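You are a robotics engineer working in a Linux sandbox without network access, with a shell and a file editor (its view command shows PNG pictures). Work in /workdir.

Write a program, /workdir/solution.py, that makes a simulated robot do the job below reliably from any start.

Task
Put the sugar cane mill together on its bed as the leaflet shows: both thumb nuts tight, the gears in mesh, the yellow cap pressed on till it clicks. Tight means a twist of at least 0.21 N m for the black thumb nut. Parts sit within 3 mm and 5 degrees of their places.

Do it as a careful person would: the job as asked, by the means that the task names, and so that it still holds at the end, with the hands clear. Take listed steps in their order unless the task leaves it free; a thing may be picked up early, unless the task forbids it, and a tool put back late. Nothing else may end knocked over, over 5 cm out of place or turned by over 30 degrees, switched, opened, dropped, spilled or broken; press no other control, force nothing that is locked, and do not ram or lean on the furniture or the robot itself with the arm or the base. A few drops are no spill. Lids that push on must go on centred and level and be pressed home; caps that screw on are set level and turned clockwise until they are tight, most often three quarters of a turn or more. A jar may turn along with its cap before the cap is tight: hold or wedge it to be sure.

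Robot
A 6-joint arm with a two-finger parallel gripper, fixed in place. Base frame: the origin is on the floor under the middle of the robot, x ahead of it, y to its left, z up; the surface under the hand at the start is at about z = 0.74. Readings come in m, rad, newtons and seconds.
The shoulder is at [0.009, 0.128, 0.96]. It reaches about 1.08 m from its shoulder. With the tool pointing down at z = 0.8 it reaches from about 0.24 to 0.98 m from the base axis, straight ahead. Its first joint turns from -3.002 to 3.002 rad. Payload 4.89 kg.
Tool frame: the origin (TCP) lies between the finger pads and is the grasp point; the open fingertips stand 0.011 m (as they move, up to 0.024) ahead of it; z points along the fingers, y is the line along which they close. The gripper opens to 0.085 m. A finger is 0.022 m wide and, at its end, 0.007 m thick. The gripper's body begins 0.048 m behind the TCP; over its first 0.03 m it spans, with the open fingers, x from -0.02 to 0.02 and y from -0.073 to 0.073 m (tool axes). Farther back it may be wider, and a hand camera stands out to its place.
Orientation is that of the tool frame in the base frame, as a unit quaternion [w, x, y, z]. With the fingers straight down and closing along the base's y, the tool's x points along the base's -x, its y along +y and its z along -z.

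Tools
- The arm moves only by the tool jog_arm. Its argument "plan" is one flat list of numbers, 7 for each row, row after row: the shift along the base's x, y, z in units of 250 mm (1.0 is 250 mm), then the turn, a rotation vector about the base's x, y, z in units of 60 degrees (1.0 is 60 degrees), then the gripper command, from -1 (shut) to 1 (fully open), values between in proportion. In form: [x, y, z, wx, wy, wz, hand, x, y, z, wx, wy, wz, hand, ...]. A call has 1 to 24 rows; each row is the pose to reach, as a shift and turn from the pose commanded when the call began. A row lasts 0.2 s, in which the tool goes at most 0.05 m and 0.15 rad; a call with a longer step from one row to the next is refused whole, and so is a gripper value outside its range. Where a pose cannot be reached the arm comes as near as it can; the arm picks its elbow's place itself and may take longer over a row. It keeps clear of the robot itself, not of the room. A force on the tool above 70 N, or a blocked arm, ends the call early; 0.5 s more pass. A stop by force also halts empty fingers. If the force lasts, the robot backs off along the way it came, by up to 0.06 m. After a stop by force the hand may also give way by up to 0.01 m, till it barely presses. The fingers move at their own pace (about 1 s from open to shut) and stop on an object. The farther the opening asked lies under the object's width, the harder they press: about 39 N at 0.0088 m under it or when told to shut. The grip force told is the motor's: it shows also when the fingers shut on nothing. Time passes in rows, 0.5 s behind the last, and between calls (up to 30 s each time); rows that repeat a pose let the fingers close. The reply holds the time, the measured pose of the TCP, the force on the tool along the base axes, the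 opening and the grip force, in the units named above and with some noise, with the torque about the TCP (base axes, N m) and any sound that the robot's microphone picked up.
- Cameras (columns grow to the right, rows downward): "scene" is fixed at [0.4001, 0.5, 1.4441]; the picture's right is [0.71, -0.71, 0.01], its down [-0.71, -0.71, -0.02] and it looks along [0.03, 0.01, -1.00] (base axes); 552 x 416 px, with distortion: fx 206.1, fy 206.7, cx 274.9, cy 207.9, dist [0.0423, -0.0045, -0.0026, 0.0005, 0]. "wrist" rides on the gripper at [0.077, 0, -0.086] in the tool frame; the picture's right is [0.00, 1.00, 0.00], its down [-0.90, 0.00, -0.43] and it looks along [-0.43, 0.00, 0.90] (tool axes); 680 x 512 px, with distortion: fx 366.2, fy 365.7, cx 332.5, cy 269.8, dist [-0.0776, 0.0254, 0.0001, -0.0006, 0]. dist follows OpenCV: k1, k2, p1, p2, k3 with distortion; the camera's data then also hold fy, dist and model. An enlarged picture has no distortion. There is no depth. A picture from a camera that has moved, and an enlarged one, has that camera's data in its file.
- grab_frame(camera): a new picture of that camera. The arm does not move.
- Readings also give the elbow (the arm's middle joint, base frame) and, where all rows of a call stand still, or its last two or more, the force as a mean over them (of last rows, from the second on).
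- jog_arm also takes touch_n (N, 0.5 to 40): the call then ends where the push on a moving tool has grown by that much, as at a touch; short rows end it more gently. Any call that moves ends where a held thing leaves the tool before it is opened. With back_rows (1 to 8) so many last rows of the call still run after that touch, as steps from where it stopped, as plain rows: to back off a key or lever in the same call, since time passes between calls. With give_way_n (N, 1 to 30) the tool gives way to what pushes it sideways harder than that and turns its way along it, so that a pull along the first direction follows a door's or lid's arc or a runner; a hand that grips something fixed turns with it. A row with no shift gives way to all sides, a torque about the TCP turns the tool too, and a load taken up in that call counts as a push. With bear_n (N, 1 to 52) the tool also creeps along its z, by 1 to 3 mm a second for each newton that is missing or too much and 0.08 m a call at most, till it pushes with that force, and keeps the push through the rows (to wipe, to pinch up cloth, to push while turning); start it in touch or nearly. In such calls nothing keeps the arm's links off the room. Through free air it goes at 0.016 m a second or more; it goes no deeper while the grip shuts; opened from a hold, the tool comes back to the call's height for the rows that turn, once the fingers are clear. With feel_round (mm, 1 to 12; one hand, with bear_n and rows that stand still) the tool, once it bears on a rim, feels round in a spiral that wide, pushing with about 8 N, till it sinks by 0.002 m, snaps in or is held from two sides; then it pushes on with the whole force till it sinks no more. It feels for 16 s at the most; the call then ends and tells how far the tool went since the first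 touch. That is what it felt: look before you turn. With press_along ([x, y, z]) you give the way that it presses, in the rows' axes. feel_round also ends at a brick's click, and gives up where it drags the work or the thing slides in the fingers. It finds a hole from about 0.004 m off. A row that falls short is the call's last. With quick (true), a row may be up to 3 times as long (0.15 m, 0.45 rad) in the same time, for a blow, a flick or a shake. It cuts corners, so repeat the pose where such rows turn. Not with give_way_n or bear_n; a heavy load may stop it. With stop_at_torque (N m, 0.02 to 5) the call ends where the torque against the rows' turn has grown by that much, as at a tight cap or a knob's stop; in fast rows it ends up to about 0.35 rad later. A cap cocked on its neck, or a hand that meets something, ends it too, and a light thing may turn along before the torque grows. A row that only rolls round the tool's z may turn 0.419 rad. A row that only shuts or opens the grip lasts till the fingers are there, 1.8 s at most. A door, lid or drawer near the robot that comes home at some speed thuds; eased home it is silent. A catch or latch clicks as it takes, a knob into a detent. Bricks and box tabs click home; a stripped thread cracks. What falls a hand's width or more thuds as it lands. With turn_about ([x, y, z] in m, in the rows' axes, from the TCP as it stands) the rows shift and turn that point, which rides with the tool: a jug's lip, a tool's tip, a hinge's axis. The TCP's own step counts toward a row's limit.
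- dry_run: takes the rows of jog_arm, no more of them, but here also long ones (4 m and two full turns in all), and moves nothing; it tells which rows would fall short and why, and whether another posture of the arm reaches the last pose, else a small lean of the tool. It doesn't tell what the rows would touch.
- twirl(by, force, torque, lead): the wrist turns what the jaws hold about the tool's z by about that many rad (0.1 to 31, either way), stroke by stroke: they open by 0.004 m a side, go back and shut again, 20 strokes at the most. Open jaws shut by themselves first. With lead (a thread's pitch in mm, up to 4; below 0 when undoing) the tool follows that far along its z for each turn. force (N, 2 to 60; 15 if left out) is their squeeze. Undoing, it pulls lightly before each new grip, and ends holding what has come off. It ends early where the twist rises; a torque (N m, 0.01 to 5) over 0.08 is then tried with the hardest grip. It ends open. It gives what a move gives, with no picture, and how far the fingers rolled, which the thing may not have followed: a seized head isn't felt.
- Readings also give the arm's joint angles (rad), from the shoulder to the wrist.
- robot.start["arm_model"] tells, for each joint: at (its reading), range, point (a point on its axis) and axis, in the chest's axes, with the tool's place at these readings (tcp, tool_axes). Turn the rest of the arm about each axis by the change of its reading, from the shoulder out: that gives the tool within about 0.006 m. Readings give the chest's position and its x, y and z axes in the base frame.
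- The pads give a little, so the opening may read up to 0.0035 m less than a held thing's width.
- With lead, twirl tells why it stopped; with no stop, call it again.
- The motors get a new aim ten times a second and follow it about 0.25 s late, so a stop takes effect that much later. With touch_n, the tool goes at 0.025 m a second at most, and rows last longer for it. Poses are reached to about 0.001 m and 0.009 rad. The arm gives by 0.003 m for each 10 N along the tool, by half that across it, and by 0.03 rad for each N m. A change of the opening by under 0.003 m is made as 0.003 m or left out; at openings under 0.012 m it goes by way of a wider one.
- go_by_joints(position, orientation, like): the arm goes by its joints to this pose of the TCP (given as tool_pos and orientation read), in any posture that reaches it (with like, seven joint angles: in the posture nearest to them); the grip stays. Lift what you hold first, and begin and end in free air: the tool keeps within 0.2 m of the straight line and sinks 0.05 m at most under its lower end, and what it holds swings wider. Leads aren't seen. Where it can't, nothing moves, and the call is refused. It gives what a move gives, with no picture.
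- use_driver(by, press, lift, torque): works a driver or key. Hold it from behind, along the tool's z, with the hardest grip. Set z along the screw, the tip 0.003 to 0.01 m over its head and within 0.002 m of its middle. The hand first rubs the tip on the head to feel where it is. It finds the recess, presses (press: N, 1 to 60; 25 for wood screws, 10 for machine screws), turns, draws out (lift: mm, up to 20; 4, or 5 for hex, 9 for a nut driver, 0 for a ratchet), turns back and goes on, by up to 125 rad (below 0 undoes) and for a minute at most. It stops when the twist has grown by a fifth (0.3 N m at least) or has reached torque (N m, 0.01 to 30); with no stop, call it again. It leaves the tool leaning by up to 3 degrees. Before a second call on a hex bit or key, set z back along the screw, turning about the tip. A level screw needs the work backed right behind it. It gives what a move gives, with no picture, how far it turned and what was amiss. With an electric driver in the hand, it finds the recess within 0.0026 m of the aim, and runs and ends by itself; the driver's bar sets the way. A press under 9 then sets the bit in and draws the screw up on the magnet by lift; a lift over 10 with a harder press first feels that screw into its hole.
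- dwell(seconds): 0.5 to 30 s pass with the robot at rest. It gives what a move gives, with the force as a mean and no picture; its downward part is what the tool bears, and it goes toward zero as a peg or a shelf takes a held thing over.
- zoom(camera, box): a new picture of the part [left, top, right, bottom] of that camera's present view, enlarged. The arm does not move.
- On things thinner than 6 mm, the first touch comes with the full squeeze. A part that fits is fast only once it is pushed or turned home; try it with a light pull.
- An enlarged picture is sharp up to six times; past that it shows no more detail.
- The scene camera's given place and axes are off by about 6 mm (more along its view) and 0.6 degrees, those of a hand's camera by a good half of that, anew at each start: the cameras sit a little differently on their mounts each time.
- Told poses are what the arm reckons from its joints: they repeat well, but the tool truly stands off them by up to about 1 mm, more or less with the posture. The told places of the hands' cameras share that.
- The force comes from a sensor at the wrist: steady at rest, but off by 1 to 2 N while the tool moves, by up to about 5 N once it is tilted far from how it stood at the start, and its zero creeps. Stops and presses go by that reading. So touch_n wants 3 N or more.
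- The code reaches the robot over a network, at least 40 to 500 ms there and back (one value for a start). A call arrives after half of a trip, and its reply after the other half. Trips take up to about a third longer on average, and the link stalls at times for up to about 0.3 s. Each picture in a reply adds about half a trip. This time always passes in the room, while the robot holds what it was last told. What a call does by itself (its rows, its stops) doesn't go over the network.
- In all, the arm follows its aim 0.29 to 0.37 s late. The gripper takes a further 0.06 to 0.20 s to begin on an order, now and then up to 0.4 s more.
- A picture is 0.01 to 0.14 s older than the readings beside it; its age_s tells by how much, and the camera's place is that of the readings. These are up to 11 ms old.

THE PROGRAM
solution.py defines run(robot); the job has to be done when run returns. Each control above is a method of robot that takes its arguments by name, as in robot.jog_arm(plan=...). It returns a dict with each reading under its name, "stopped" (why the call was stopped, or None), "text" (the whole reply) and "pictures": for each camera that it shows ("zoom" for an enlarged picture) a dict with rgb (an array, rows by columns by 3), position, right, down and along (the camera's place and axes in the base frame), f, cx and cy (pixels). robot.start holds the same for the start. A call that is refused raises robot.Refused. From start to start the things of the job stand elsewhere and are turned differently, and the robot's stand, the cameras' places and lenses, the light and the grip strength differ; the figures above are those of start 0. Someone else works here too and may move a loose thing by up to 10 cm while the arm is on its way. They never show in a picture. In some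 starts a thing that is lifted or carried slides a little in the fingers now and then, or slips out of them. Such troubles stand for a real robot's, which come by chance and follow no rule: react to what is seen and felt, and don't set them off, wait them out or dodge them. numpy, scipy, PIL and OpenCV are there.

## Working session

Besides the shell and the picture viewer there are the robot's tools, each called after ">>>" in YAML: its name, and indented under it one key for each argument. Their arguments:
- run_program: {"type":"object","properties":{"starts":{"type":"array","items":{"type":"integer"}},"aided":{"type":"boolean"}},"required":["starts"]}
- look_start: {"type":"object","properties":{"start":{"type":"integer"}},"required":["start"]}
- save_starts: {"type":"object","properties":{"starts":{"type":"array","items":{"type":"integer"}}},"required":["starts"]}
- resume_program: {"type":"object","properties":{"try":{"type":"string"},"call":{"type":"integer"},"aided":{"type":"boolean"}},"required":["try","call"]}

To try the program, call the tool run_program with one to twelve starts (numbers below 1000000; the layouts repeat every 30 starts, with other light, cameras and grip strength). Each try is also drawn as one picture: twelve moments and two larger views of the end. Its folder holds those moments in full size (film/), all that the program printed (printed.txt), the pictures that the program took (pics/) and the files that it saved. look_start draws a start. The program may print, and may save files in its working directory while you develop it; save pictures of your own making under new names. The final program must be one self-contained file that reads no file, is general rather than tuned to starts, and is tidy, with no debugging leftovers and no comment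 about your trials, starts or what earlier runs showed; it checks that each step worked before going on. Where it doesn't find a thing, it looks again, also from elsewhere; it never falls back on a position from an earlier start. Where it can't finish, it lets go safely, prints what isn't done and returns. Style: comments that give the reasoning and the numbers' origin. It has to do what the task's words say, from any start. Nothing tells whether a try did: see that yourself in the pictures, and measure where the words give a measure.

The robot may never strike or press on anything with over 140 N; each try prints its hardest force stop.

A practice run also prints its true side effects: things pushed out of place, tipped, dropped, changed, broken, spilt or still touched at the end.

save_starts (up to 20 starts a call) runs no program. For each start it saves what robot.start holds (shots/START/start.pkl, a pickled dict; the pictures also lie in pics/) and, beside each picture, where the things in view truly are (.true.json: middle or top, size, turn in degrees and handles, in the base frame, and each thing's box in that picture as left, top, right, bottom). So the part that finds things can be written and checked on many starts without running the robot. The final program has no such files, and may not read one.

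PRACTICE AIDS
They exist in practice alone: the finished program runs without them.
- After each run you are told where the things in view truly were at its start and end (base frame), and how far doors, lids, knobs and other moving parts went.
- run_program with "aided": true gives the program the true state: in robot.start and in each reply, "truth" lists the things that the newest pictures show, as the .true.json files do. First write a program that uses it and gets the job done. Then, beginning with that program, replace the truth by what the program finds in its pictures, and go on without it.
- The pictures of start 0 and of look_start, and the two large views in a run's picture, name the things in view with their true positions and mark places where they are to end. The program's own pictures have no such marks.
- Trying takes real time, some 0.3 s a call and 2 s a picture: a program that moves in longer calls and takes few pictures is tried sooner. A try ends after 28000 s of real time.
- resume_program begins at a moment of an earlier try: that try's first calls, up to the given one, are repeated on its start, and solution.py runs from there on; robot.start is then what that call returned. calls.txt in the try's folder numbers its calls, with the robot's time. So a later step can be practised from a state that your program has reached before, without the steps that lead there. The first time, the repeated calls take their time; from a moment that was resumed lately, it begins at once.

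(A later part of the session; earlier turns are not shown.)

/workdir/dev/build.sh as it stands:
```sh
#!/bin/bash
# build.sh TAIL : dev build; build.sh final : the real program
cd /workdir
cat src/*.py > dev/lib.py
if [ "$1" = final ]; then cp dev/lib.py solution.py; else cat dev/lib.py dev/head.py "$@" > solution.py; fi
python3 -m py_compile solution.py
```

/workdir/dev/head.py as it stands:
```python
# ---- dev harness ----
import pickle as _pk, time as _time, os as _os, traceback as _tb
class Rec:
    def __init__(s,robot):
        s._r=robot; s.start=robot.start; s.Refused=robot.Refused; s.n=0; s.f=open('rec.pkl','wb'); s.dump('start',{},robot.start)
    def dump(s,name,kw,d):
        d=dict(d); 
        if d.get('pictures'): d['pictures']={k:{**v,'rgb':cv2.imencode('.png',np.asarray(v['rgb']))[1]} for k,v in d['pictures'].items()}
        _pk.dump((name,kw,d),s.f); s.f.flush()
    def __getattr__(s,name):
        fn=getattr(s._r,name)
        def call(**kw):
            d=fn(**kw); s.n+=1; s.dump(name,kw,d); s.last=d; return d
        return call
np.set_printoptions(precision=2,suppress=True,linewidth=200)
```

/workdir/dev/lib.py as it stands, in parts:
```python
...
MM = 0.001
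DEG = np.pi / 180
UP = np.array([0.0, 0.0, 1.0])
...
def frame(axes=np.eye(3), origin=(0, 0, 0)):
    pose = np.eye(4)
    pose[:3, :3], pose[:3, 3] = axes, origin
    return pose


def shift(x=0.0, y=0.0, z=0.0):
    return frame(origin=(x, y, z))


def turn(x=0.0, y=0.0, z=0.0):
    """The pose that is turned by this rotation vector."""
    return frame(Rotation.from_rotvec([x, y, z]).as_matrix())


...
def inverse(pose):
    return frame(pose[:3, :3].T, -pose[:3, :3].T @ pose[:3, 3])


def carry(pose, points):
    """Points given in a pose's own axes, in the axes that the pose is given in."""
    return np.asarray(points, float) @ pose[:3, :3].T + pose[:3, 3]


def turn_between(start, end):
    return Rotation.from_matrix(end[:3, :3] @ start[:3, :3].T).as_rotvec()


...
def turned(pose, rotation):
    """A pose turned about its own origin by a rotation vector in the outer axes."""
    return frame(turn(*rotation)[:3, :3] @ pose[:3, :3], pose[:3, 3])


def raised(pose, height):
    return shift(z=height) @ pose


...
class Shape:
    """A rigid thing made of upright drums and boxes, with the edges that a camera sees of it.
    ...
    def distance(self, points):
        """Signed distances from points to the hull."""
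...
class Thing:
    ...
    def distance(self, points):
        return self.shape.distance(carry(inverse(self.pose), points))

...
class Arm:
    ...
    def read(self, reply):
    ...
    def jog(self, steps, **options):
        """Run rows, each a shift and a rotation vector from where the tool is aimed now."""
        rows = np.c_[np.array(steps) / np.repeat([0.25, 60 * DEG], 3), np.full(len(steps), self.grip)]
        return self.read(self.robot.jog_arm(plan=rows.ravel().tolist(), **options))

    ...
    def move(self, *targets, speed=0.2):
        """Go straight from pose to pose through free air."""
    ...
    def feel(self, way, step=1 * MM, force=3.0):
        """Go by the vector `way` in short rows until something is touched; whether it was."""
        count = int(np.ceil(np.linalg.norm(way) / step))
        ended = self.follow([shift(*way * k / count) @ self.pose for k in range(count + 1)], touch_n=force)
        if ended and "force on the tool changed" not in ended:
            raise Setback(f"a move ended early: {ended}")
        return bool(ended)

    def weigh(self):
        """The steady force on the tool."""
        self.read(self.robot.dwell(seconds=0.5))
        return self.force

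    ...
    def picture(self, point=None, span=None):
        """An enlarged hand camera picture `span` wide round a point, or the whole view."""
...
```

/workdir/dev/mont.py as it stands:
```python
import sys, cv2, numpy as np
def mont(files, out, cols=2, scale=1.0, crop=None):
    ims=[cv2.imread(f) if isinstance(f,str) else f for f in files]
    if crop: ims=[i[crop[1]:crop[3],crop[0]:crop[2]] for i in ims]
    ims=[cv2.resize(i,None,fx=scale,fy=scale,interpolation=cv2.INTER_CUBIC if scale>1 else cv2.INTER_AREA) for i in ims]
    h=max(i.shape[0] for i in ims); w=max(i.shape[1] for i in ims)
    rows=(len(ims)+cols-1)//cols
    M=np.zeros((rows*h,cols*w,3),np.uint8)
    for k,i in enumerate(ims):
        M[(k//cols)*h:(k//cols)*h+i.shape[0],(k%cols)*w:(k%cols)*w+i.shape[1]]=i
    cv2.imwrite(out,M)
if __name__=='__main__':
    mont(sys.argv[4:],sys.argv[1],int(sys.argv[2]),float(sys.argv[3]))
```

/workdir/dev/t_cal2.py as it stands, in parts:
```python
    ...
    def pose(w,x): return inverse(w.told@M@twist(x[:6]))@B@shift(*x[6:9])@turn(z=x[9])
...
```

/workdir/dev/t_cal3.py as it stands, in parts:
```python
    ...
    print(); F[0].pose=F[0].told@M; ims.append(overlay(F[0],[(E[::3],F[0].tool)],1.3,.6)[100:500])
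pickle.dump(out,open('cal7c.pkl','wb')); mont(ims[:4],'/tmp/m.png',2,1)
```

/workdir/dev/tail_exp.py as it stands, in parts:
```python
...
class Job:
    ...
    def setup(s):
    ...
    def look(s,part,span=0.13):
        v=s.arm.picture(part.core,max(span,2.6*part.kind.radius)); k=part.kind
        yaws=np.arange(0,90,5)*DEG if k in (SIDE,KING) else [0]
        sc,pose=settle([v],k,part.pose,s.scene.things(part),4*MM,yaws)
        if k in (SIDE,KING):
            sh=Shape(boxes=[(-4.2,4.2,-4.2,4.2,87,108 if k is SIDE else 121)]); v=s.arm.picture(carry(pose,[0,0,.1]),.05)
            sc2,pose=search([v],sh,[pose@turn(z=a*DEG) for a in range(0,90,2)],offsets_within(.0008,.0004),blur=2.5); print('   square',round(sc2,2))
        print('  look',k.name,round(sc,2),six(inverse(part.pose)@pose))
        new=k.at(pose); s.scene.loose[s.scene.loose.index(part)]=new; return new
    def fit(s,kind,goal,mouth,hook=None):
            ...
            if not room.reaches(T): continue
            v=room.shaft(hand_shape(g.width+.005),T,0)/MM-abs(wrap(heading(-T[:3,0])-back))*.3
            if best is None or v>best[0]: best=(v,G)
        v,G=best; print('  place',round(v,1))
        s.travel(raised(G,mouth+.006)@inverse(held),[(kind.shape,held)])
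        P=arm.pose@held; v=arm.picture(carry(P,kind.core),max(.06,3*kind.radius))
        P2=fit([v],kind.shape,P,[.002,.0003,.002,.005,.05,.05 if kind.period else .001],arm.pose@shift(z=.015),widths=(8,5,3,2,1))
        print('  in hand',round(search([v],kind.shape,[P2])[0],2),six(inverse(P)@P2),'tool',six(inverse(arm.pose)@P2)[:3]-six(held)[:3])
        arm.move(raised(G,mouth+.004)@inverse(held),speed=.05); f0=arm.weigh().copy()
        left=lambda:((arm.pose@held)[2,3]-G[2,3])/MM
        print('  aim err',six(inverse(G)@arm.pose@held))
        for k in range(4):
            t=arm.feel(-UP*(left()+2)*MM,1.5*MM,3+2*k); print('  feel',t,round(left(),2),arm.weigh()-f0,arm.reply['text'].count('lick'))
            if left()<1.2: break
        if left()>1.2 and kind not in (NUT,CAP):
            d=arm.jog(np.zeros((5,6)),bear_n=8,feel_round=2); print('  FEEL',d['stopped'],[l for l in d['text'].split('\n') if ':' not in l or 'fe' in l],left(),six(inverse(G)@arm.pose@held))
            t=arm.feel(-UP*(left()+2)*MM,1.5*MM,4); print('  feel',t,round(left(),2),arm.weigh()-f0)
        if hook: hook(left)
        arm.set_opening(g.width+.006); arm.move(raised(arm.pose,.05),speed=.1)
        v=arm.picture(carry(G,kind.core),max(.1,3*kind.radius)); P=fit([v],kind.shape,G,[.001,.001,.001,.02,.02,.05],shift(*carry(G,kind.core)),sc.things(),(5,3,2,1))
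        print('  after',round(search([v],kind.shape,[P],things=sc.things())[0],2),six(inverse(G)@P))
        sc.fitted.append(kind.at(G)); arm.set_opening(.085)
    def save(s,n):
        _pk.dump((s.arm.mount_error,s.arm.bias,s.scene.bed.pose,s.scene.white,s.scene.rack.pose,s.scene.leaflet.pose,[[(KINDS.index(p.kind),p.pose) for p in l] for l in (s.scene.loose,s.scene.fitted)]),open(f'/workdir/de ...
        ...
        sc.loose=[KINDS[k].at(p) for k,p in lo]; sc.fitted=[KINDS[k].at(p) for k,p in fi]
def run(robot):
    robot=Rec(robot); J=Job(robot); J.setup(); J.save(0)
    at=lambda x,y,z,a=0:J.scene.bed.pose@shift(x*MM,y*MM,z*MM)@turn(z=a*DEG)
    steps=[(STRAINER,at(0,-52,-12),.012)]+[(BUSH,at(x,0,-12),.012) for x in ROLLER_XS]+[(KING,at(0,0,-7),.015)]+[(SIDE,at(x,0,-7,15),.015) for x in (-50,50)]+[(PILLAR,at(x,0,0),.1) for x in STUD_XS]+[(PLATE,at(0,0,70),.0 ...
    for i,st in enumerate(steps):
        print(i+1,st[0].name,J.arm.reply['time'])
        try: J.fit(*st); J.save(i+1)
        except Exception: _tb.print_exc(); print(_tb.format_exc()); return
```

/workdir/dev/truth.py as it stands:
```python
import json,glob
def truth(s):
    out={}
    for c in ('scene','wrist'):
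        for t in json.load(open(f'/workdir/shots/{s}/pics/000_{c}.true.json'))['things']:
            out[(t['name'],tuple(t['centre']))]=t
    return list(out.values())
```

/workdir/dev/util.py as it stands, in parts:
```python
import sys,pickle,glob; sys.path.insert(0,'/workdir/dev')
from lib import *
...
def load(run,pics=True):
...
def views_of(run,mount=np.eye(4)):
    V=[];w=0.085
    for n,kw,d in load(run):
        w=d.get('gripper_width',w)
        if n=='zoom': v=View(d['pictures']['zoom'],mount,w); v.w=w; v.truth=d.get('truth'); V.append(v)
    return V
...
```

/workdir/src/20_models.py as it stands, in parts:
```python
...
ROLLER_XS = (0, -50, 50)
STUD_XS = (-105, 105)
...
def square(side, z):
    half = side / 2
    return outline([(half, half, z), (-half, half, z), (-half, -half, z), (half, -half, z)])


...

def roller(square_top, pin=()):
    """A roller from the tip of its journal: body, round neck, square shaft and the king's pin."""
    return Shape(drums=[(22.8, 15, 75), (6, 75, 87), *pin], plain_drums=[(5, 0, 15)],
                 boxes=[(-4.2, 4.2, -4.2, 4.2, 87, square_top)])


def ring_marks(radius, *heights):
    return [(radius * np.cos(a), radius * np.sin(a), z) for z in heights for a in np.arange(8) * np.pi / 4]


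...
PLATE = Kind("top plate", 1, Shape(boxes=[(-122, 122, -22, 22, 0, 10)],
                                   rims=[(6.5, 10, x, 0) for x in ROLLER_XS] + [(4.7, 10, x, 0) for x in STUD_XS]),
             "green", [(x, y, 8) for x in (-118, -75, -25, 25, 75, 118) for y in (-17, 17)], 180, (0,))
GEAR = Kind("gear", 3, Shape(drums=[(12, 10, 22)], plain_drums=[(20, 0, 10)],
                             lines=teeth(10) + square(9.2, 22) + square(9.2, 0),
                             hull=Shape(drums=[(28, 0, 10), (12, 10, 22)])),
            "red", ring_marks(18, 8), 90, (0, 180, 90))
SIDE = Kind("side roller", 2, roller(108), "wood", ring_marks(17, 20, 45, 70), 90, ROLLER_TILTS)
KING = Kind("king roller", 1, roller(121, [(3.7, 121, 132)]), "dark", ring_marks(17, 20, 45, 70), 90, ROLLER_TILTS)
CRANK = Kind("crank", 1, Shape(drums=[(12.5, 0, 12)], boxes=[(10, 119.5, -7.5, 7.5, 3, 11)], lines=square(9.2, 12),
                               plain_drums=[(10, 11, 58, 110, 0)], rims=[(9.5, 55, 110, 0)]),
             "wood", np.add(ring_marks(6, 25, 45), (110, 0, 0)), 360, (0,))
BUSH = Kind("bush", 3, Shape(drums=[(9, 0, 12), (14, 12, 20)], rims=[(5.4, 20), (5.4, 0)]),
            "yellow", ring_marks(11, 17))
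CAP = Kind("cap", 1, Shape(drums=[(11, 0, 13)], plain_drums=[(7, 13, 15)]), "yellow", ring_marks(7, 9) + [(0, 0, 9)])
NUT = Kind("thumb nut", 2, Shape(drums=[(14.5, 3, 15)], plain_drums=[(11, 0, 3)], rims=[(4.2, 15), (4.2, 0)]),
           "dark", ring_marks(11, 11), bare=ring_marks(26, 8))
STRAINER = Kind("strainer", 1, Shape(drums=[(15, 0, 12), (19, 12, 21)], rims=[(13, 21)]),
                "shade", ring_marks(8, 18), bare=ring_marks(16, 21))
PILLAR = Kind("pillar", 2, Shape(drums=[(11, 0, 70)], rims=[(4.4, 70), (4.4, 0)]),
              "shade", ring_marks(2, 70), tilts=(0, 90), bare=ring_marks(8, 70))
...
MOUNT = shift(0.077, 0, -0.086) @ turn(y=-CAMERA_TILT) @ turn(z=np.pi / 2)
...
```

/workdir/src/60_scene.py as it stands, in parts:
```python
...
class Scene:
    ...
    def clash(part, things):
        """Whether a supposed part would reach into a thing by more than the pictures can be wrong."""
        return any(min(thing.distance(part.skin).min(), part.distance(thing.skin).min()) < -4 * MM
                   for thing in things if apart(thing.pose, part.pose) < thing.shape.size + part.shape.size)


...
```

```bash
cd /workdir; head -60 runs/009_start2/printed.txt; cd dev; cat > /tmp/a.py <<'E'
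import sys; sys.path.insert(0,'/workdir/dev')
from util import *
V=views_of('/workdir/runs/009_start2'); print(len(V))
ims=[cv2.putText(v.rgb[...,::-1].copy(),str(i),(10,60),0,2,(255,0,255),3) for i,v in enumerate(V)][16:]
mont(ims,'/tmp/m.png',6,0.46)
E
python3 /tmp/a.py
```

```text
cal [ 1.02 -1.26 -3.1  -0.23  0.23 -0.25] [ 614.63 -262.06  774.5    -0.     -0.   -134.97]
missing []
SAVED 0 call 33
1 strainer 84.7
  look strainer 0.87 [-0.11  0.39 -0.45 -0.03  0.1   0.13]
  grasp 6.0
  width 0.038 22.5 [ 0.19 -0.13  0.63]
  place 2.0
  in hand 0.8 [ 0.7  -0.91 -0.74 -0.7  -0.57 -0.  ] tool [-0.91 -0.16  1.04]
  aim err [ 0.17 -0.25 16.12 -0.01 -0.16  0.01]
  feel True -0.28 [-0.08  0.27  0.58] 0
  after 0.93 [ 0.47 -0.16 -1.32 -0.19 -0.32 -0.04]
SAVED 1 call 49
2 bush 151.4
  look bush 0.46 [-2.84 -3.12 -0.01  0.   -0.01 -0.14]
  grasp 0.7
  width 0.0279 21.7 [0.32 0.7  0.74]
  place 2.7
  in hand 0.86 [ 0.01 -0.02 -1.22 -1.21 -1.42 -0.  ] tool [-0.14 -0.01  1.26]
  aim err [-0.01 -0.66 15.77 -0.15 -0.08 -0.16]
  feel True 0.17 [-0.38 -0.02  0.  ] 0
  after 0.91 [-0.25 -0.06 -1.28 -0.14 -0.23  0.22]
SAVED 2 call 65
3 bush 184.3
  look bush 0.04 [-2.82  2.94 -0.    0.    0.    0.01]
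  grasp 5.9
  width 0.0184 0.1 [-0.18  0.46  0.55]
  place 2.0
  in hand -0.02 [ 0.57 -0.86 -0.7  -0.85 -0.82  0.  ] tool [-1.11 -0.1   0.68]
  aim err [-0.25  0.12 15.98  0.11 -0.17  0.08]
  feel True -1.72 [-0.04 -0.57  0.05] 0
  after 0.17 [ 0.2   0.07 -0.7   1.6   1.58 -0.04]
SAVED 3 call 81
4 bush 218.7
  look bush 0.89 [ 0.19  0.68 -0.67 -0.02  0.07 -0.21]
  grasp 6.0
  width 0.0272 22.0 [0.09 0.39 0.5 ]
  place 1.6
  in hand 0.88 [ 1.21 -1.3  -1.27 -1.28 -1.44  0.  ] tool [-1.59  0.04  1.06]
  aim err [-0.43  0.74 16.33  0.24 -0.03 -0.4 ]
  feel True -0.87 [-0.32 -0.15  0.68] 0
  after 0.91 [ 0.42  0.25 -1.16 -0.14 -0.03 -0.41]
SAVED 4 call 98
5 king roller 261.6
   square 0.54
  look king roller 0.7 [ 0.91 -0.87 -0.19 -0.17  0.03 73.41]
  grasp 6.0
  width 0.0084 25.9 [ 0.23 -0.31  0.87]
  place 6.0
  in hand 0.62 [ 0.53  0.38  1.05 -0.02  0.2   1.67] tool [ 0.73 -0.32 -0.6 ]
  aim err [ 0.87 -0.84 18.39 -0.35 -0.36  0.24]
  feel True -0.61 [0.06 0.71 0.08] 0
  after 0.75 [ 0.48 -0.63 -1.18 -0.01  0.14  0.47]
SAVED 5 call 115
6 side roller 301.5
   square 0.45
  look side roller 0.66 [ -0.19   1.12  -0.29  -0.13  -0.23 167.48]
  grasp 5.9
  width 0.0084 26.1 [0.56 0.4  0.48]
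  place 5.6
52
```

View /tmp/m.png

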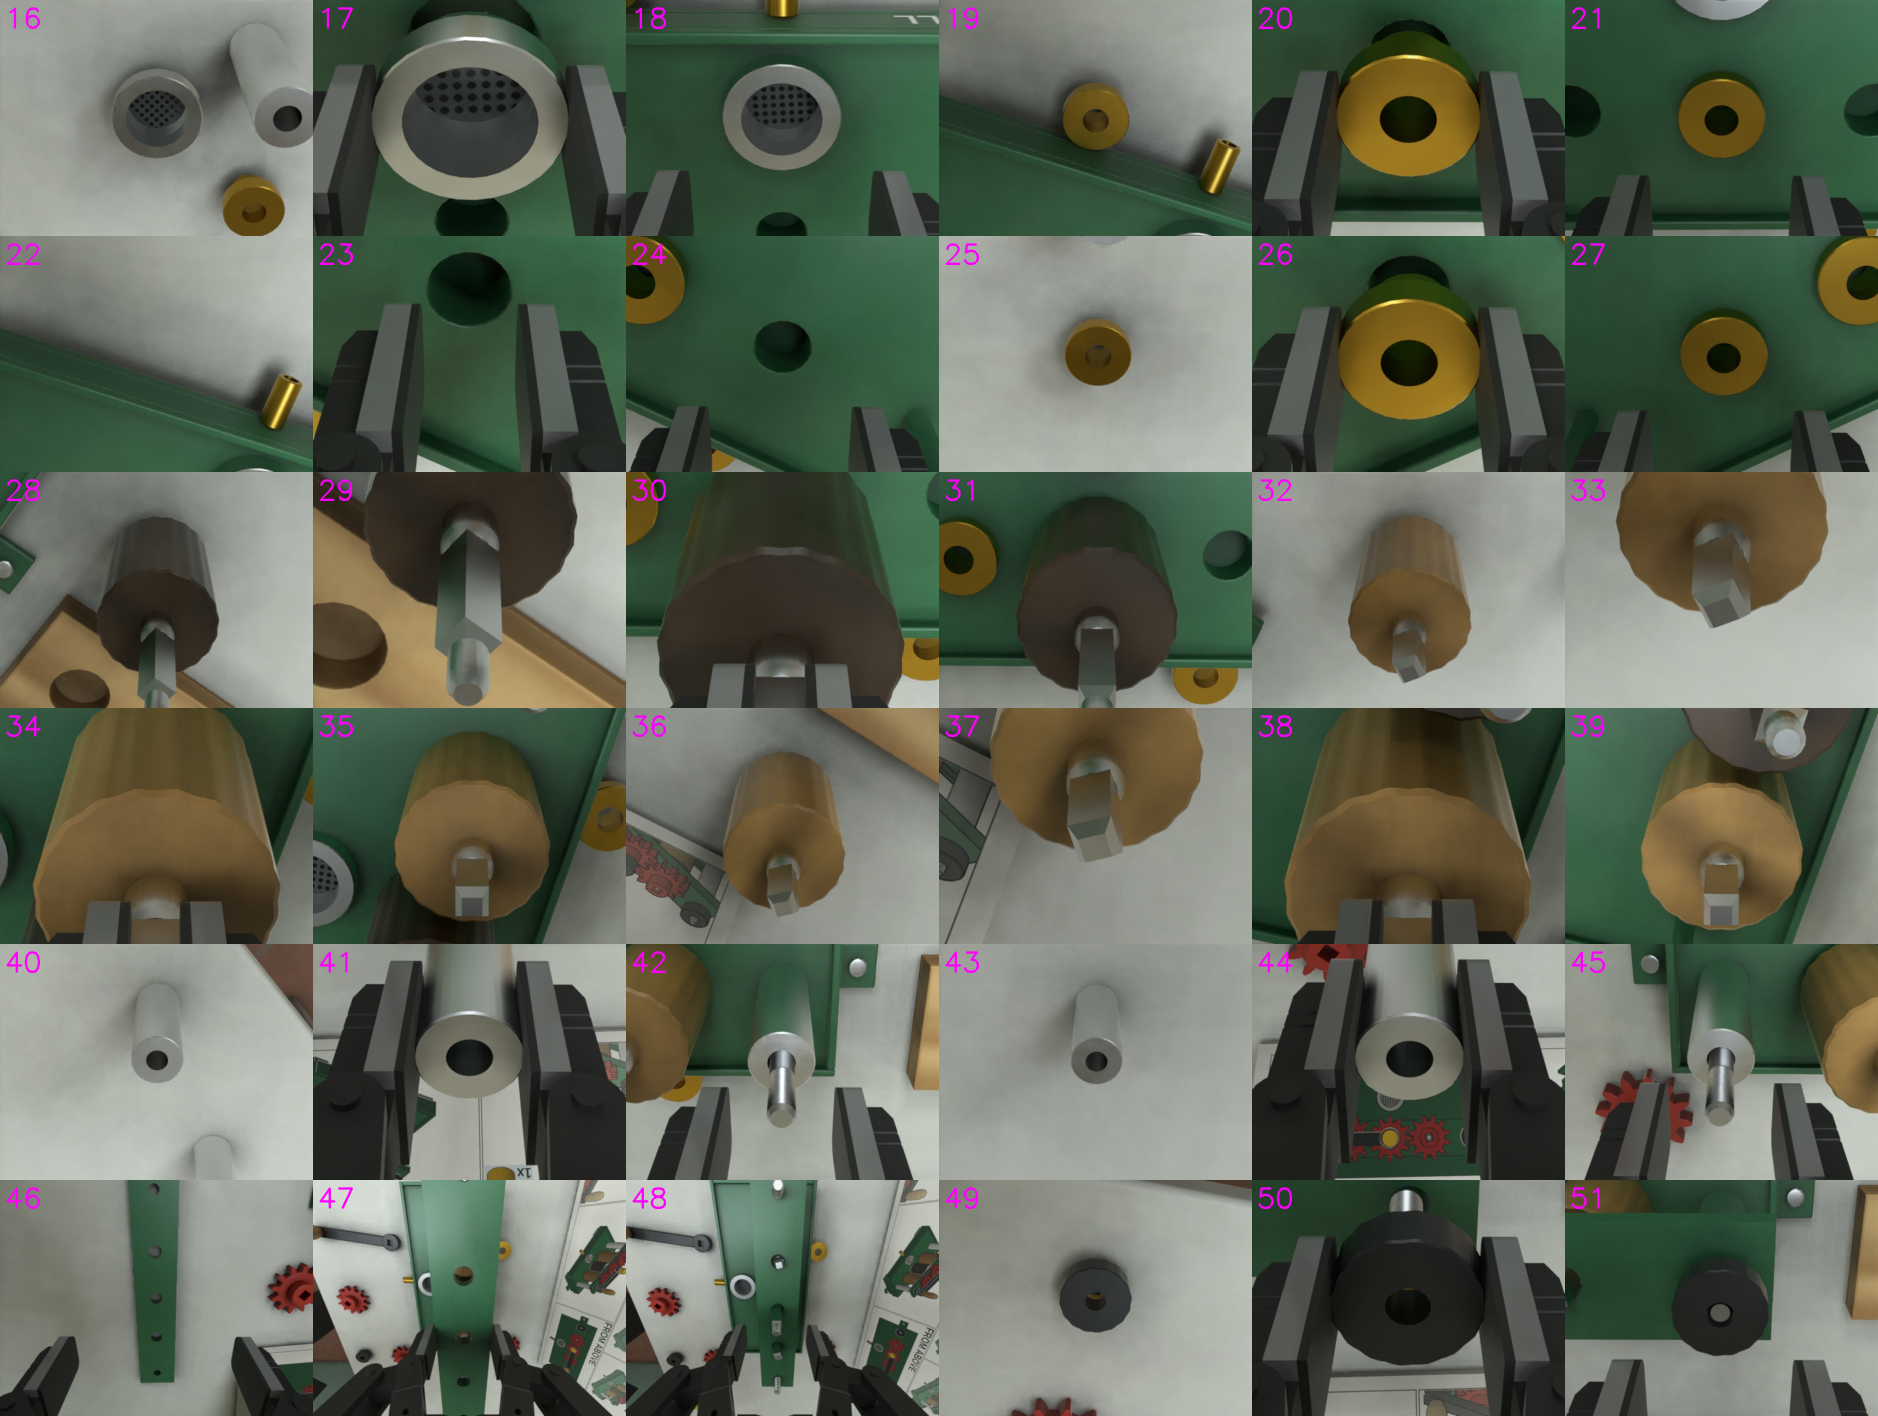

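```bash
cd /workdir/dev; cat > /tmp/a.py <<'E'
import sys; sys.path.insert(0,'/workdir/dev')
from util import *
L=load('/workdir/runs/009_start2',False)
def P(d):
    w,x,y,z=d['orientation']; return frame(Rotation.from_quat([x,y,z,w]).as_matrix(),d['tool_pos'])
C=P(L[0][2])
for i,(n,kw,d) in enumerate(L):
    if n=='jog_arm':
        r=np.array(kw['plan']).reshape(-1,7)[-1]; C=shift(*r[:3]*.25)@turned(C,r[3:6]*60*DEG)
    if 'tool_pos' in d:
        M=P(d)
        if 98<i<135: print(i,n,len(kw.get('plan',[]))//7,(r[:3]*250).round(0),'err',(M[:3,3]-C[:3,3])*1e3,turn_between(C,M)*1e3,d['time'],d['force'],d['stopped'] and d['stopped'][:20])
        if d['stopped']: C=M
    elif n=='zoom' and 98<i<135:
        p=d['pictures']['zoom']; T=frame(Rotation.from_matrix(np.array([p["right"], p["down"], p["along"]]).T).as_matrix(),p['position'])@inverse(MOUNT); print('      zoom',(T[:3,3]-C[:3,3])*1e3,turn_between(C,T)*1e3,p.get('age_s'))
E
python3 /tmp/a.py
```

```text
99 jog_arm 15 [111. 214.  68.] err [-0.33 -0.35 -0.03] [-5.99  0.36  2.  ] 266.0 [0.3, -0.8, 0.3] None
      zoom [-0.69 -0.77 -0.3 ] [-6.48 -0.9   0.82] 0.113
      zoom [-0.7  -0.78 -0.3 ] [-6.59 -0.89  0.84] 0.111
102 jog_arm 2 [0. 0. 0.] err [-0.43 -0.55 -0.03] [-5.99  0.36  2.  ] 270.8 [0.2, -0.4, 0.0] None
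103 jog_arm 11 [ 27.  -2. -32.] err [-0.29 -0.08 -0.43] [-3.25  1.94 -1.3 ] 274.3 [0.5, 0.2, 0.8] None
104 jog_arm 6 [ -0.  -1. -30.] err [-0.77 -0.05  0.16] [-2.1  -0.18  4.36] 276.6 [0.5, -0.2, 0.9] None
105 jog_arm 2 [0. 0. 0.] err [-0.77 -0.05  0.36] [-2.1  -0.18  4.36] 278.6 [0.1, -0.6, 0.8] None
106 jog_arm 18 [-103. -176.   48.] err [-0.37 -0.62  0.21] [-5.14  2.65 -0.42] 284.1 [0.5, -0.3, -1.9] None
      zoom [-0.93 -1.16  0.39] [-6.13  1.31 -0.91] 0.116
108 jog_arm 2 [-0.  1. -2.] err [-0.41 -0.46 -0.1 ] [2.64 1.41 3.23] 286.5 [0.3, -0.3, -0.9] None
109 dwell 0 [-0.  1. -2.] err [-0.41 -0.46 -0.1 ] [2.64 1.41 3.23] 288.1 [0.5, -0.2, -0.8] None
110 jog_arm 14 [  0.   0. -20.] err [-0.41 -0.36  1.29] [ 1.88 -0.44  3.23] 292.3 [0.5, 0.4, -1.8] stopped in row 14: t
111 dwell 0 [  0.   0. -20.] err [ 0.1  0.  -0.3] [0.76 1.85 0.01] 293.9 [0.3, 0.4, -1.1] None
112 jog_arm 2 [0. 0. 0.] err [ 0.   0.  -0.3] [0.76 1.85 0.01] 295.8 [0.5, 0.5, 0.1] None
113 jog_arm 5 [ 0.  0. 50.] err [ 0.1  0.  -0.3] [ 0. -0.  0.] 297.9 [0.4, -0.1, 0.1] None
      zoom [-0.34 -0.46 -0.49] [-0.46  0.43 -0.63] 0.11
115 jog_arm 2 [0. 0. 0.] err [ 0.1  0.  -0.4] [0.76 1.85 0.01] 301.5 [0.8, -0.3, 0.1] None
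116 jog_arm 10 [-19. 223. -14.] err [ 0.08  0.15 -0.7 ] [-4.63  2.03  0.95] 304.7 [0.1, 0.2, 0.2] None
      zoom [-0.17 -0.46 -0.78] [-4.04  1.8  -0.21] 0.104
      zoom [-0.18 -0.47 -0.78] [-4.14  1.85 -0.23] 0.118
119 jog_arm 2 [0. 0. 0.] err [ 0.08 -0.05 -0.7 ] [-4.63  2.03  0.95] 309.7 [0.5, 0.1, 0.3] None
120 jog_arm 14 [ 25.  -1. -32.] err [0.3  0.07 0.04] [-0.91  7.4  -1.91] 313.7 [-0.4, 0.8, 0.3] None
121 jog_arm 6 [ -0.  -0. -31.] err [-0.01 -0.37 -0.02] [-1.88  9.74 -4.78] 316.0 [0.5, 0.2, 0.4] None
122 jog_arm 2 [0. 0. 0.] err [ 0.09 -0.37  0.18] [-1.4   6.95 -4.78] 318.0 [0.7, 0.5, 0.3] None
123 jog_arm 17 [  29. -187.   48.] err [ 0.    0.28 -0.28] [0.53 5.25 0.34] 322.9 [0.1, 0.2, -1.1] None
      zoom [-0.82 -0.31 -0.19] [1.72 4.79 0.86] 0.097
125 jog_arm 2 [ 0. -1. -2.] err [-0.18 -0.04 -0.02] [-2.05  4.44 -1.2 ] 325.4 [-0.2, 0.0, -1.3] None
126 dwell 0 [ 0. -1. -2.] err [-0.18 -0.04 -0.02] [-2.05  4.44 -1.2 ] 327.0 [-0.6, -0.2, -1.5] None
127 jog_arm 15 [  0.   0. -21.] err [ 0.12 -0.14 -0.62] [-0.32  5.44 -1.2 ] 331.2 [0.1, 0.2, -1.4] None
128 dwell 0 [  0.   0. -21.] err [ 0.12 -0.14 -0.42] [-2.05  4.44 -1.2 ] 332.9 [0.2, 0.0, -1.1] None
129 jog_arm 2 [0. 0. 0.] err [ 0.12 -0.14 -0.42] [-2.05  4.44 -1.2 ] 334.7 [0.3, 0.5, 0.7] None
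130 jog_arm 5 [ 0.  0. 50.] err [-0.28  0.06 -0.22] [-0.32  5.44 -1.2 ] 336.8 [0.2, 0.5, -0.3] None
      zoom [-0.76 -0.49 -0.54] [-0.79  3.88 -2.08] 0.108
132 jog_arm 2 [0. 0. 0.] err [-0.18  0.06 -0.32] [-2.05  4.44 -1.2 ] 340.3 [0.3, 0.1, -0.4] None
133 jog_arm 22 [163.  40. -12.] err [ 0.07  0.08 -0.06] [-5.18  0.93 -6.17] 345.9 [-0.5, -0.3, 0.0] None
      zoom [-0.42 -0.64 -0.23] [-6.43 -0.34 -5.92] 0.108
```

```bash
cd /workdir/dev; python3 - <<'E'
from truth import truth
print({t['name']:t['size'] for s in range(20) for t in truth(s)})
E
cat > /tmp/a.py <<'E'
import sys; sys.path.insert(0,'/workdir/dev')
from util import *
V=views_of('/workdir/runs/009_start2')
g=lambda i:(255*(V[i].rgb[...,::-1]/255.)**.6).astype(np.uint8)
mont([g(i) for i in (17,26,29,33,34,41,45,50,51)],'/tmp/m.png',3,0.92)
E
python3 /tmp/a.py
```

```text
{'brass bush': [0.028, 0.028, 0.02], 'pale side roller': [0.046, 0.046, 0.108], 'red gear': [0.056, 0.056, 0.022], 'dark king roller': [0.046, 0.046, 0.132], 'juice strainer': [0.038, 0.038, 0.021], 'spacer pillar': [0.022, 0.022, 0.07], 'green top plate': [0.244, 0.044, 0.01], 'mill crank': [0.132, 0.025, 0.058], 'black thumb nut': [0.03, 0.03, 0.015]}
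```

View /tmp/m.png

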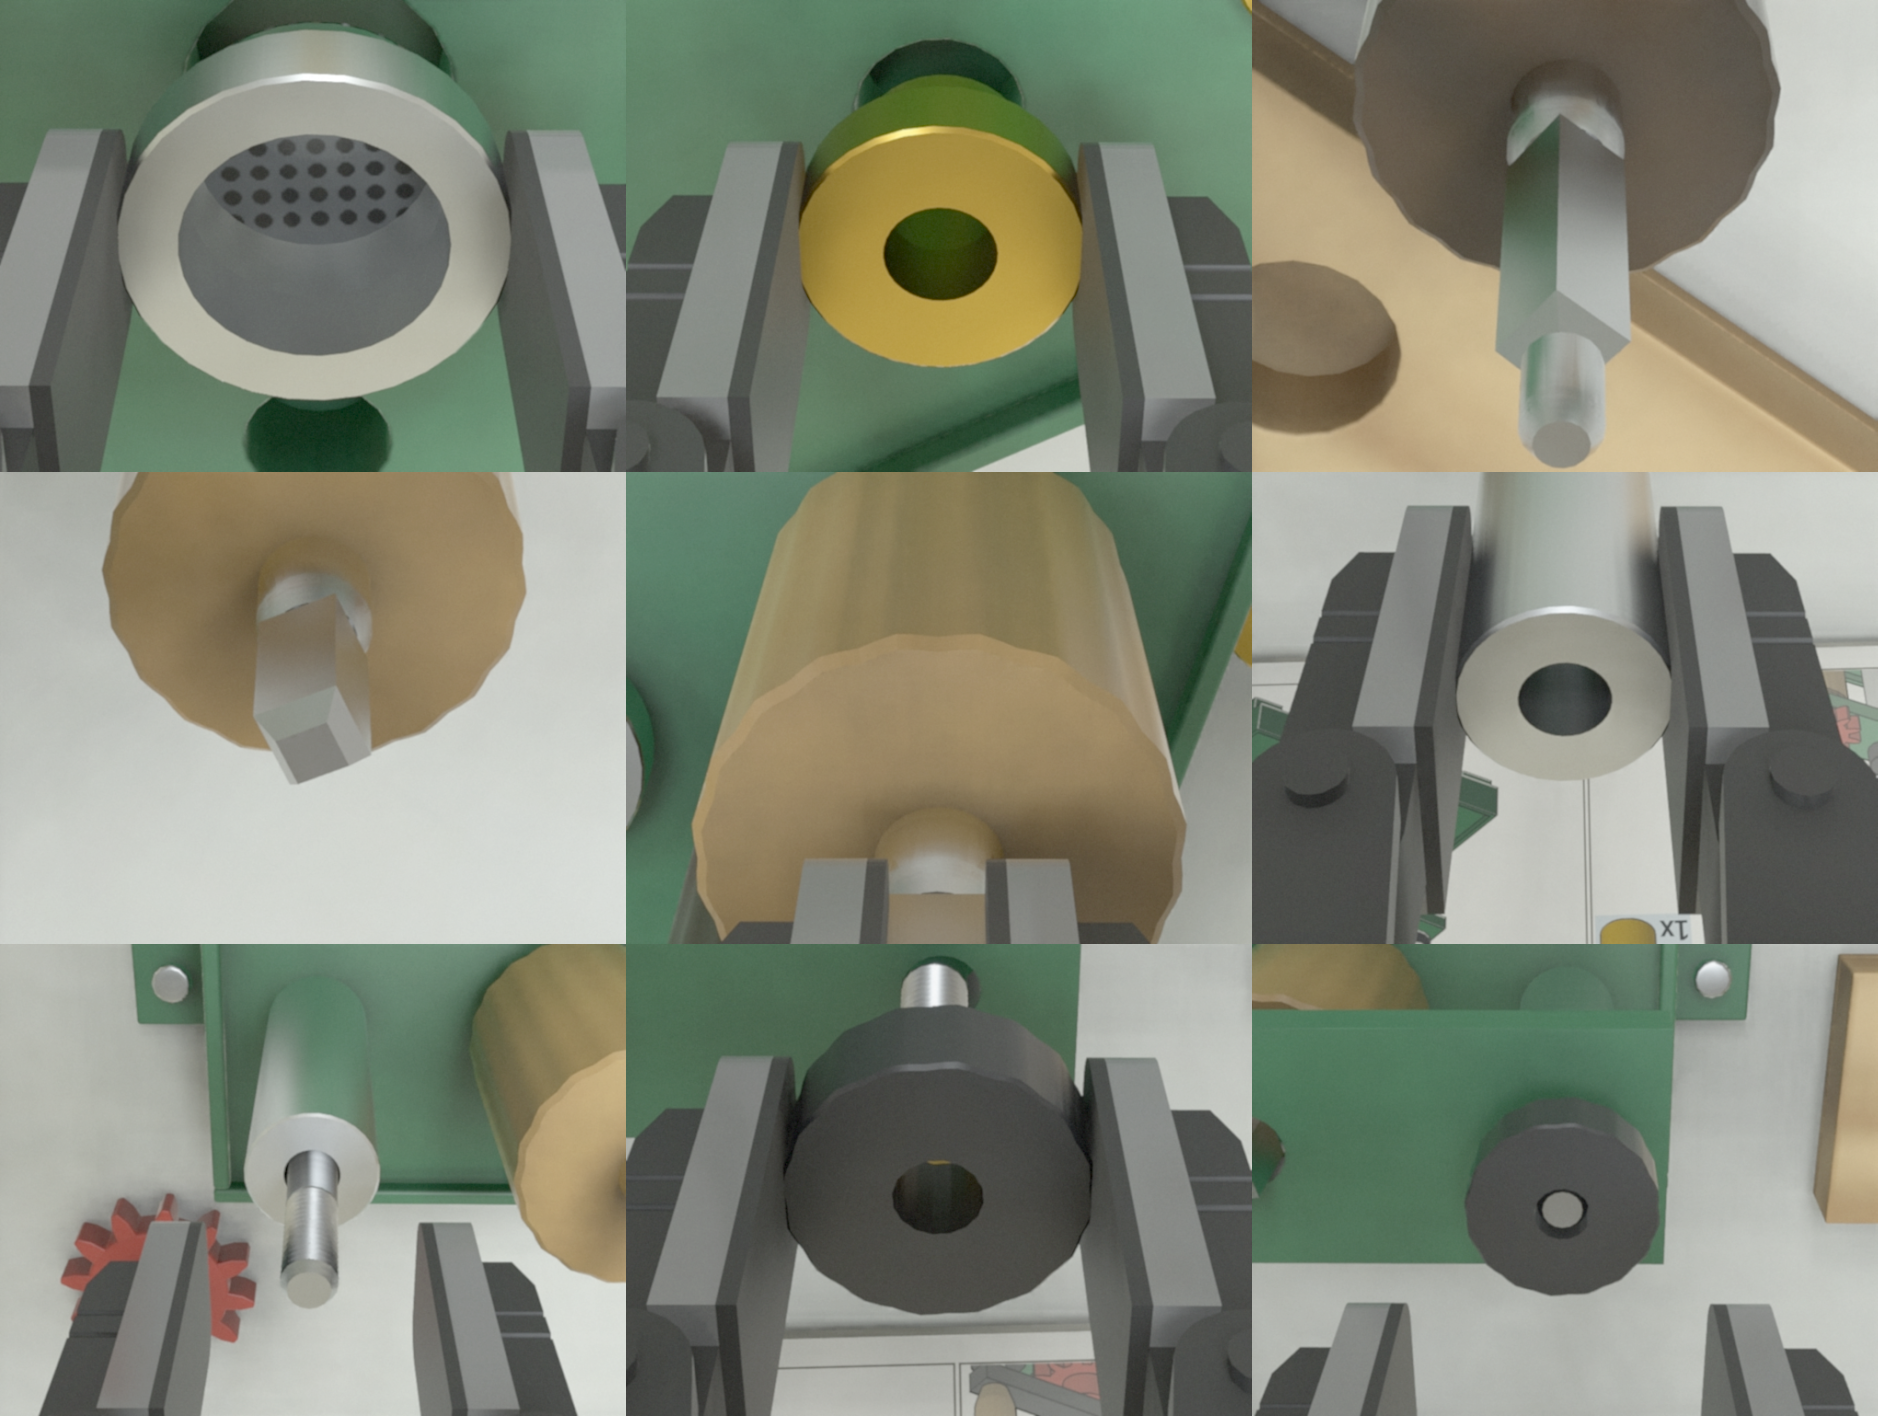

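```bash
cd /workdir
python3 - <<'E'
p='/workdir/src/60_scene.py'; s=open(p).read()
s=s.replace('''        return any(min(thing.distance(part.skin).min(), part.distance(thing.skin).min()) < -4 * MM
''','''        points = np.vstack([part.skin, part.core])
        return any(min(thing.distance(points).min(), part.distance(thing.skin).min()) < -3 * MM
''')
open(p,'w').write(s)
p='/workdir/src/20_models.py'; s=open(p).read()
old=s[s.index('def roller('):s.index('def ring_marks')]
s=s.replace(old,'''def bevelled(radius, low, high, bevel=0.5):
    """A drum with both rims broken, as two drums."""
    return [(radius, low + bevel, high - bevel), (radius - bevel, low, high)]


def roller(square_top, pin=(), lines=()):
    """A roller from the tip of its journal: body, round neck, square shaft and the king's pin."""
    return Shape(drums=[*bevelled(22.7, 16, 76, 0.8), (6, 76, 87), *pin], plain_drums=[(5, 0, 16)],
                 boxes=[(-4.2, 4.2, -4.2, 4.2, 87, square_top)], lines=lines)


''')
s=s.replace('roller(108)','roller(104, lines=square(5.4, 108))')
s=s.replace('[(9, 0, 12), (14, 12, 20)]','[(9, 0, 12), *bevelled(14, 12, 20)]').replace('[(15, 0, 12), (19, 12, 21)]','[(15, 0, 12), *bevelled(19, 12, 21)]').replace('drums=[(11, 0, 70)]','drums=bevelled(11, 0, 70)').replace('drums=[(14.5, 3, 15)]','drums=bevelled(14.8, 3, 15)')
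open(p,'w').write(s)
p='/workdir/dev/tail_exp.py'; s=open(p).read()
s=s[:s.index('def run(robot)')]+'''def extra(d): return [l for l in d['text'].split('\\n') if l.split(':')[0] not in ('time','tool_pos','orientation','force','moment','gripper_width','gripper_force','joint angles','elbow','chest position','chest axes',"joints allow a turn about the tool's z of",'mean force')]
def run(robot):
    robot=Rec(robot); J=Job(robot); arm=J.arm; first=FIRST
    if first: J.load(first)
    else: J.setup(); J.save(0)
    at=lambda x,y,z,a=0:J.scene.bed.pose@shift(x*MM,y*MM,z*MM)@turn(z=a*DEG)
    def screw(left):
        for by in (6.28,6.28,31,31):
            d=arm.read(robot.twirl(by=by,lead=1.25,torque=0.3)); print('  twirl',d['time'],round(left(),2),arm.opening,extra(d))
            arm.picture(carry(arm.pose,[0,0,.015]),.06)
            if 'twist' in d['text'] and 'no ' not in d['text'][:0] and d['stopped']: break
    def press(left):
        f0=arm.weigh().copy()
        for k in range(14):
            d=arm.jog([[0,0,-.001,0,0,0]]*3); print('  press',round(left(),2),arm.force-f0,extra(d))
            if arm.force[2]-f0[2]>25: break
        arm.feel(UP*.008,2*MM,40)
    steps=[(STRAINER,at(0,-52,-12),.012)]+[(BUSH,at(x,0,-12),.012) for x in ROLLER_XS]+[(KING,at(0,0,-8),.016)]+[(SIDE,at(x,0,-8,15),.016) for x in (-50,50)]+[(PILLAR,at(x,0,0),.1) for x in STUD_XS]+[(PLATE,at(0,0,70),.055)]+[(NUT,at(x,0,80),.02,screw) for x in STUD_XS]
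    steps+=[(GEAR,at(0,0,80),.045)]+[(GEAR,at(x,0,80,15),.021) for x in (-50,50)]+[(CRANK,at(0,0,102),.023),(CAP,at(0,0,114),.011,press)]
    for i,st in list(enumerate(steps))[first:]:
        print(i+1,st[0].name,J.arm.reply['time'])
        try: J.fit(*st); J.save(i+1)
        except Exception: print(_tb.format_exc()); return
FIRST=0
'''
s=s.replace('87,108 if k is SIDE','87,104 if k is SIDE').replace("if left()<1.2: break","if left()<1.2 or kind in (NUT,CAP): break")
s=s.replace("arm.move(raised(G,mouth+.004)@inverse(held),speed=.05); f0","arm.move(raised(G,mouth+.005)@inverse(held),speed=.05); arm.move(shift(*(raised(G,mouth+.004)-arm.pose@held)[:3,3])@arm.pose); f0")
open(p,'w').write(s)
E
dev/build.sh dev/tail_exp.py
```

```text
(no output)
```

>>> run_program:
  starts: [2]

```text
start 2: the program ran to its end; ended at 1238 s after 380 calls; force stops 0; side effects: none; picture: runs/010_start2/film.png
truly, at the start (base frame, m): brass bush middle [0.508, -0.236, 0.75], turned 14.0 degrees; pale side roller middle [0.839, -0.191, 0.794], turned -177.0 degrees; red gear middle [0.393, -0.295, 0.751], turned 11.0 degrees; brass bush middle [0.691, -0.269, 0.75], turned -87.0 degrees; dark king roller middle [0.717, -0.086, 0.806], turned -137.0 degrees; red gear middle [0.439, -0.146, 0.751], turned -93.0 degrees; brass bush middle [0.784, 0.102, 0.75], turned -177.0 degrees; pale side roller middle [0.621, -0.039, 0.794], turned 110.0 degrees; red gear middle [0.574, -0.434, 0.751], turned -173.0 degrees; juice strainer middle [0.741, 0.054, 0.75], turned 48.0 degrees; spacer pillar middle [0.713, 0.095, 0.775], turned -50.0 degrees; spacer pillar middle [0.623, 0.054, 0.775], turned -128.0 degrees; green top plate middle [0.466, -0.539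, 0.745], turned 132.0 degrees; mill crank middle [0.542, -0.096, 0.769], turned 127.0 degrees; black thumb nut middle [0.334, -0.23, 0.747], turned 162.0 degrees; black thumb nut middle [0.269, -0.516, 0.747], turned 49.0 degrees
truly, at the end (base frame, m): pale side roller middle [0.581, -0.297, 0.82], turned 150.0 degrees; red gear middle [0.65, -0.227, 0.865], turned 60.0 degrees; dark king roller middle [0.615, -0.262, 0.832], turned -137.0 degrees; red gear middle [0.615, -0.262, 0.865], turned -46.0 degrees; pale side roller middle [0.651, -0.226, 0.82], turned 60.0 degrees; red gear middle [0.58, -0.297, 0.865], turned -120.0 degrees; juice strainer middle [0.578, -0.225, 0.772], turned 48.0 degrees; spacer pillar middle [0.541, -0.335, 0.809], turned -51.0 degrees; spacer pillar middle [0.69, -0.187, 0.809], turned -128.0 degrees; green top plate middle [0.615, -0.262, 0.849], turned -135.0 degrees; mill crank middle [0.577, -0.3, 0.905], turned -135.0 degrees; black thumb nut middle [0.689, -0.187, 0.861], turned 145.0 degrees; black thumb nut middle [0.541, -0.336, 0.861], turned 22.0 degrees; yellow crank cap middle [0.615, -0.262, 0.897], turned 61.0 degrees; mill leaflet middle [0.807, -0.438, 0.873], turned -133.0 degrees; roller rack middle [0.863, -0.056, 0.749], turned -135.0 degrees
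okes: 5', 'stopped: the twist at the wrist rose to the torque asked for']
  after 0.75 [-0.42  0.1   0.98  0.05  0.45  0.42]
SAVED 12 call 277
13 gear 1003.7
  look gear 0.86 [-0.07  0.52 -0.18  0.19 -0.14  0.03]
  grasp 6.0
  width 0.0239 24.9 [-0.23  0.86 -0.04]
  place 5.8
  in hand 0.74 [ 0.21  0.27  0.18  0.01 -0.3  -0.04] tool [0.47 0.08 0.19]
  aim err [ 0.43  0.06 49.32  0.14  0.05  0.06]
  feel True 0.32 [-0.16  0.2   1.24] 0
  after 0.82 [ 1.13  0.23  0.4   0.16 -0.79  0.05]
SAVED 13 call 295
14 gear 1047.0
  look gear 0.87 [-0.16  0.59 -0.08  0.23  0.08  0.09]
  grasp 6.0
  width 0.0232 22.3 [-0.62  0.98  0.21]
  place 1.9
  in hand 0.74 [-0.13  0.59 -0.11  0.34  0.07  0.06] tool [ 0.75  0.11 -0.43]
  aim err [ 0.15  0.02 25.22 -0.11  0.18 -0.01]
  feel True -0.38 [ 0.41 -0.21  1.99] 0
  after 0.84 [-0.36  0.46  0.1   0.6  -0.16  0.15]
SAVED 14 call 312
15 gear 1086.7
  look gear 0.88 [-0.13  0.24 -0.02  0.19  0.13 -0.36]
  grasp 6.0
  width 0.0239 24.1 [ 0.2   0.67 -0.24]
  place 4.6
  in hand 0.67 [-0.02  0.41 -0.2   0.24 -0.08 -0.08] tool [ 0.41  0.21 -0.02]
  aim err [ 0.32  0.14 25.15  0.21  0.08 -0.18]
  feel True -0.25 [-0.17 -0.57  1.17] 0
  after 0.8 [-0.24  0.27  0.23  0.56 -0.14 -0.  ]
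SAVED 15 call 329
16 crank 1125.7
  look crank 0.83 [ 0.3   0.26 -0.36  0.02 -0.11  0.32]
  grasp 6.0
  width 0.016 25.0 [-0.26  0.45 -0.43]
  place 4.1
  in hand 0.72 [ 1.08 -0.28  0.26 -0.    0.24  0.01] tool [ 0.96  0.08 -0.23]
  aim err [-0.14 -0.51 26.9  -0.11 -0.01 -0.12]
  feel False -0.87 [ 0.17 -0.12  2.2 ] 0
  after 0.57 [0.79 0.25 1.05 0.56 0.33 0.13]
SAVED 16 call 347
17 cap 1168.3
  look cap 0.87 [ 0.05  0.43 -0.26 -0.07 -0.07  0.39]
  grasp 6.0
  width 0.0217 22.2 [-0.35  0.54 -0.06]
  place 3.0
  in hand 0.74 [ 0.07 -0.09  0.61 -3.2  -3.01  0.01] tool [-0.    0.07 -0.63]
  aim err [ 0.3  -0.15 15.05  0.28  0.15 -0.09]
  feel True 1.15 [ 0.1  -0.01  0.58] 0
  press 1.05 [-0.15  0.03  2.13] []
  press 1.05 [-0.23  0.11  4.41] []
  press 0.95 [-0.4  -0.4   6.64] []
  press 0.85 [-0.84  0.27  8.78] []
  press 0.05 [-0.91 -0.21  8.87] ['heard: snap']
  press 0.05 [-1.2   0.58 10.86] []
  press 0.05 [-1.48  0.93 12.91] []
  press -0.05 [-1.28  0.3  14.92] []
  press -0.85 [-1.14 -0.13 15.84] []
  press -1.75 [-1.15  0.64 15.78] []
  press -1.85 [-1.08  0.08 17.14] []
  press -2.35 [-0.99 -0.16 18.41] []
  press -2.65 [-0.84 -0.34 18.9 ] []
  press -3.55 [-1.11 -0.49 19.96] []
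  after 0.83 [-0.33  0.35  0.91 -1.24 -1.4  -0.04]
SAVED 17 call 380
```

```bash
cd /workdir; grep -A16 "thumb nut [0-9]*\.[0-9]$" runs/010_start2/printed.txt | cut -c1-600; ls runs/010_start2
```

```text
11 thumb nut 567.4
  look thumb nut 0.88 [-0.32  0.48 -0.01 -0.08 -0.07 -0.79]
  grasp 6.0
  width 0.03 25.7 [-0.18  0.76  0.59]
  place 3.5
  in hand 0.67 [-0.57  0.23  0.27 -0.5   0.06 -0.  ] tool [ 0.6   0.03 -0.06]
  aim err [-0.34  0.16 23.94 -0.05  0.04  0.22]
  feel True 7.54 [-0.69  0.28  0.83] 0
  twirl 628.5 6.94 0.0448 ['fingers rolled: 6.283', 'strokes: 4']
  twirl 659.8 5.52 0.0448 ['fingers rolled: 6.283', 'strokes: 4']
  twirl 728.3 2.43 0.0448 ['fingers rolled: 17.977', 'strokes: 7']
  twirl 778.0 1.14 0.0452 ['fingers rolled: 7.767', 'strokes: 5', 'stopped: the twist at the wrist rose to the torque asked for']
  after 0.76 [ 0.03  0.43 -0.53  0.08 -0.85  0.25]
SAVED 11 call 252
12 thumb nut 786.6
  look thumb nut 0.85 [-0.16  0.23 -0.04 -0.05 -0.02  0.07]
  grasp 6.0
  width 0.03 25.8 [-0.48  0.53 -0.14]
  place 3.1
  in hand 0.7 [-0.21  0.49  0.21 -0.11 -0.46  0.  ] tool [ 0.78  0.1  -0.14]
  aim err [ 0.12  0.07 23.78 -0.26  0.07 -0.23]
  feel True 7.68 [-0.21 -0.18  0.61] 0
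  twirl 849.0 6.88 0.0448 ['fingers rolled: 6.283', 'strokes: 4']
  twirl 880.5 6.23 0.0448 ['fingers rolled: 6.283', 'strokes: 4']
  twirl 948.6 2.21 0.0452 ['fingers rolled: 18.326', 'strokes: 7']
  twirl 995.6 0.56 0.0445 ['fingers rolled: 7.138', 'strokes: 5', 'stopped: the twist at the wrist rose to the torque asked for']
  after 0.75 [-0.42  0.1   0.98  0.05  0.45  0.42]
SAVED 12 call 277
13 gear 1003.7
  look gear 0.86 [-0.07  0.52 -0.18  0.19 -0.14  0.03]
  grasp 6.0
calls.txt
film
film.png
pics
printed.txt
rec.pkl
solution.py
```

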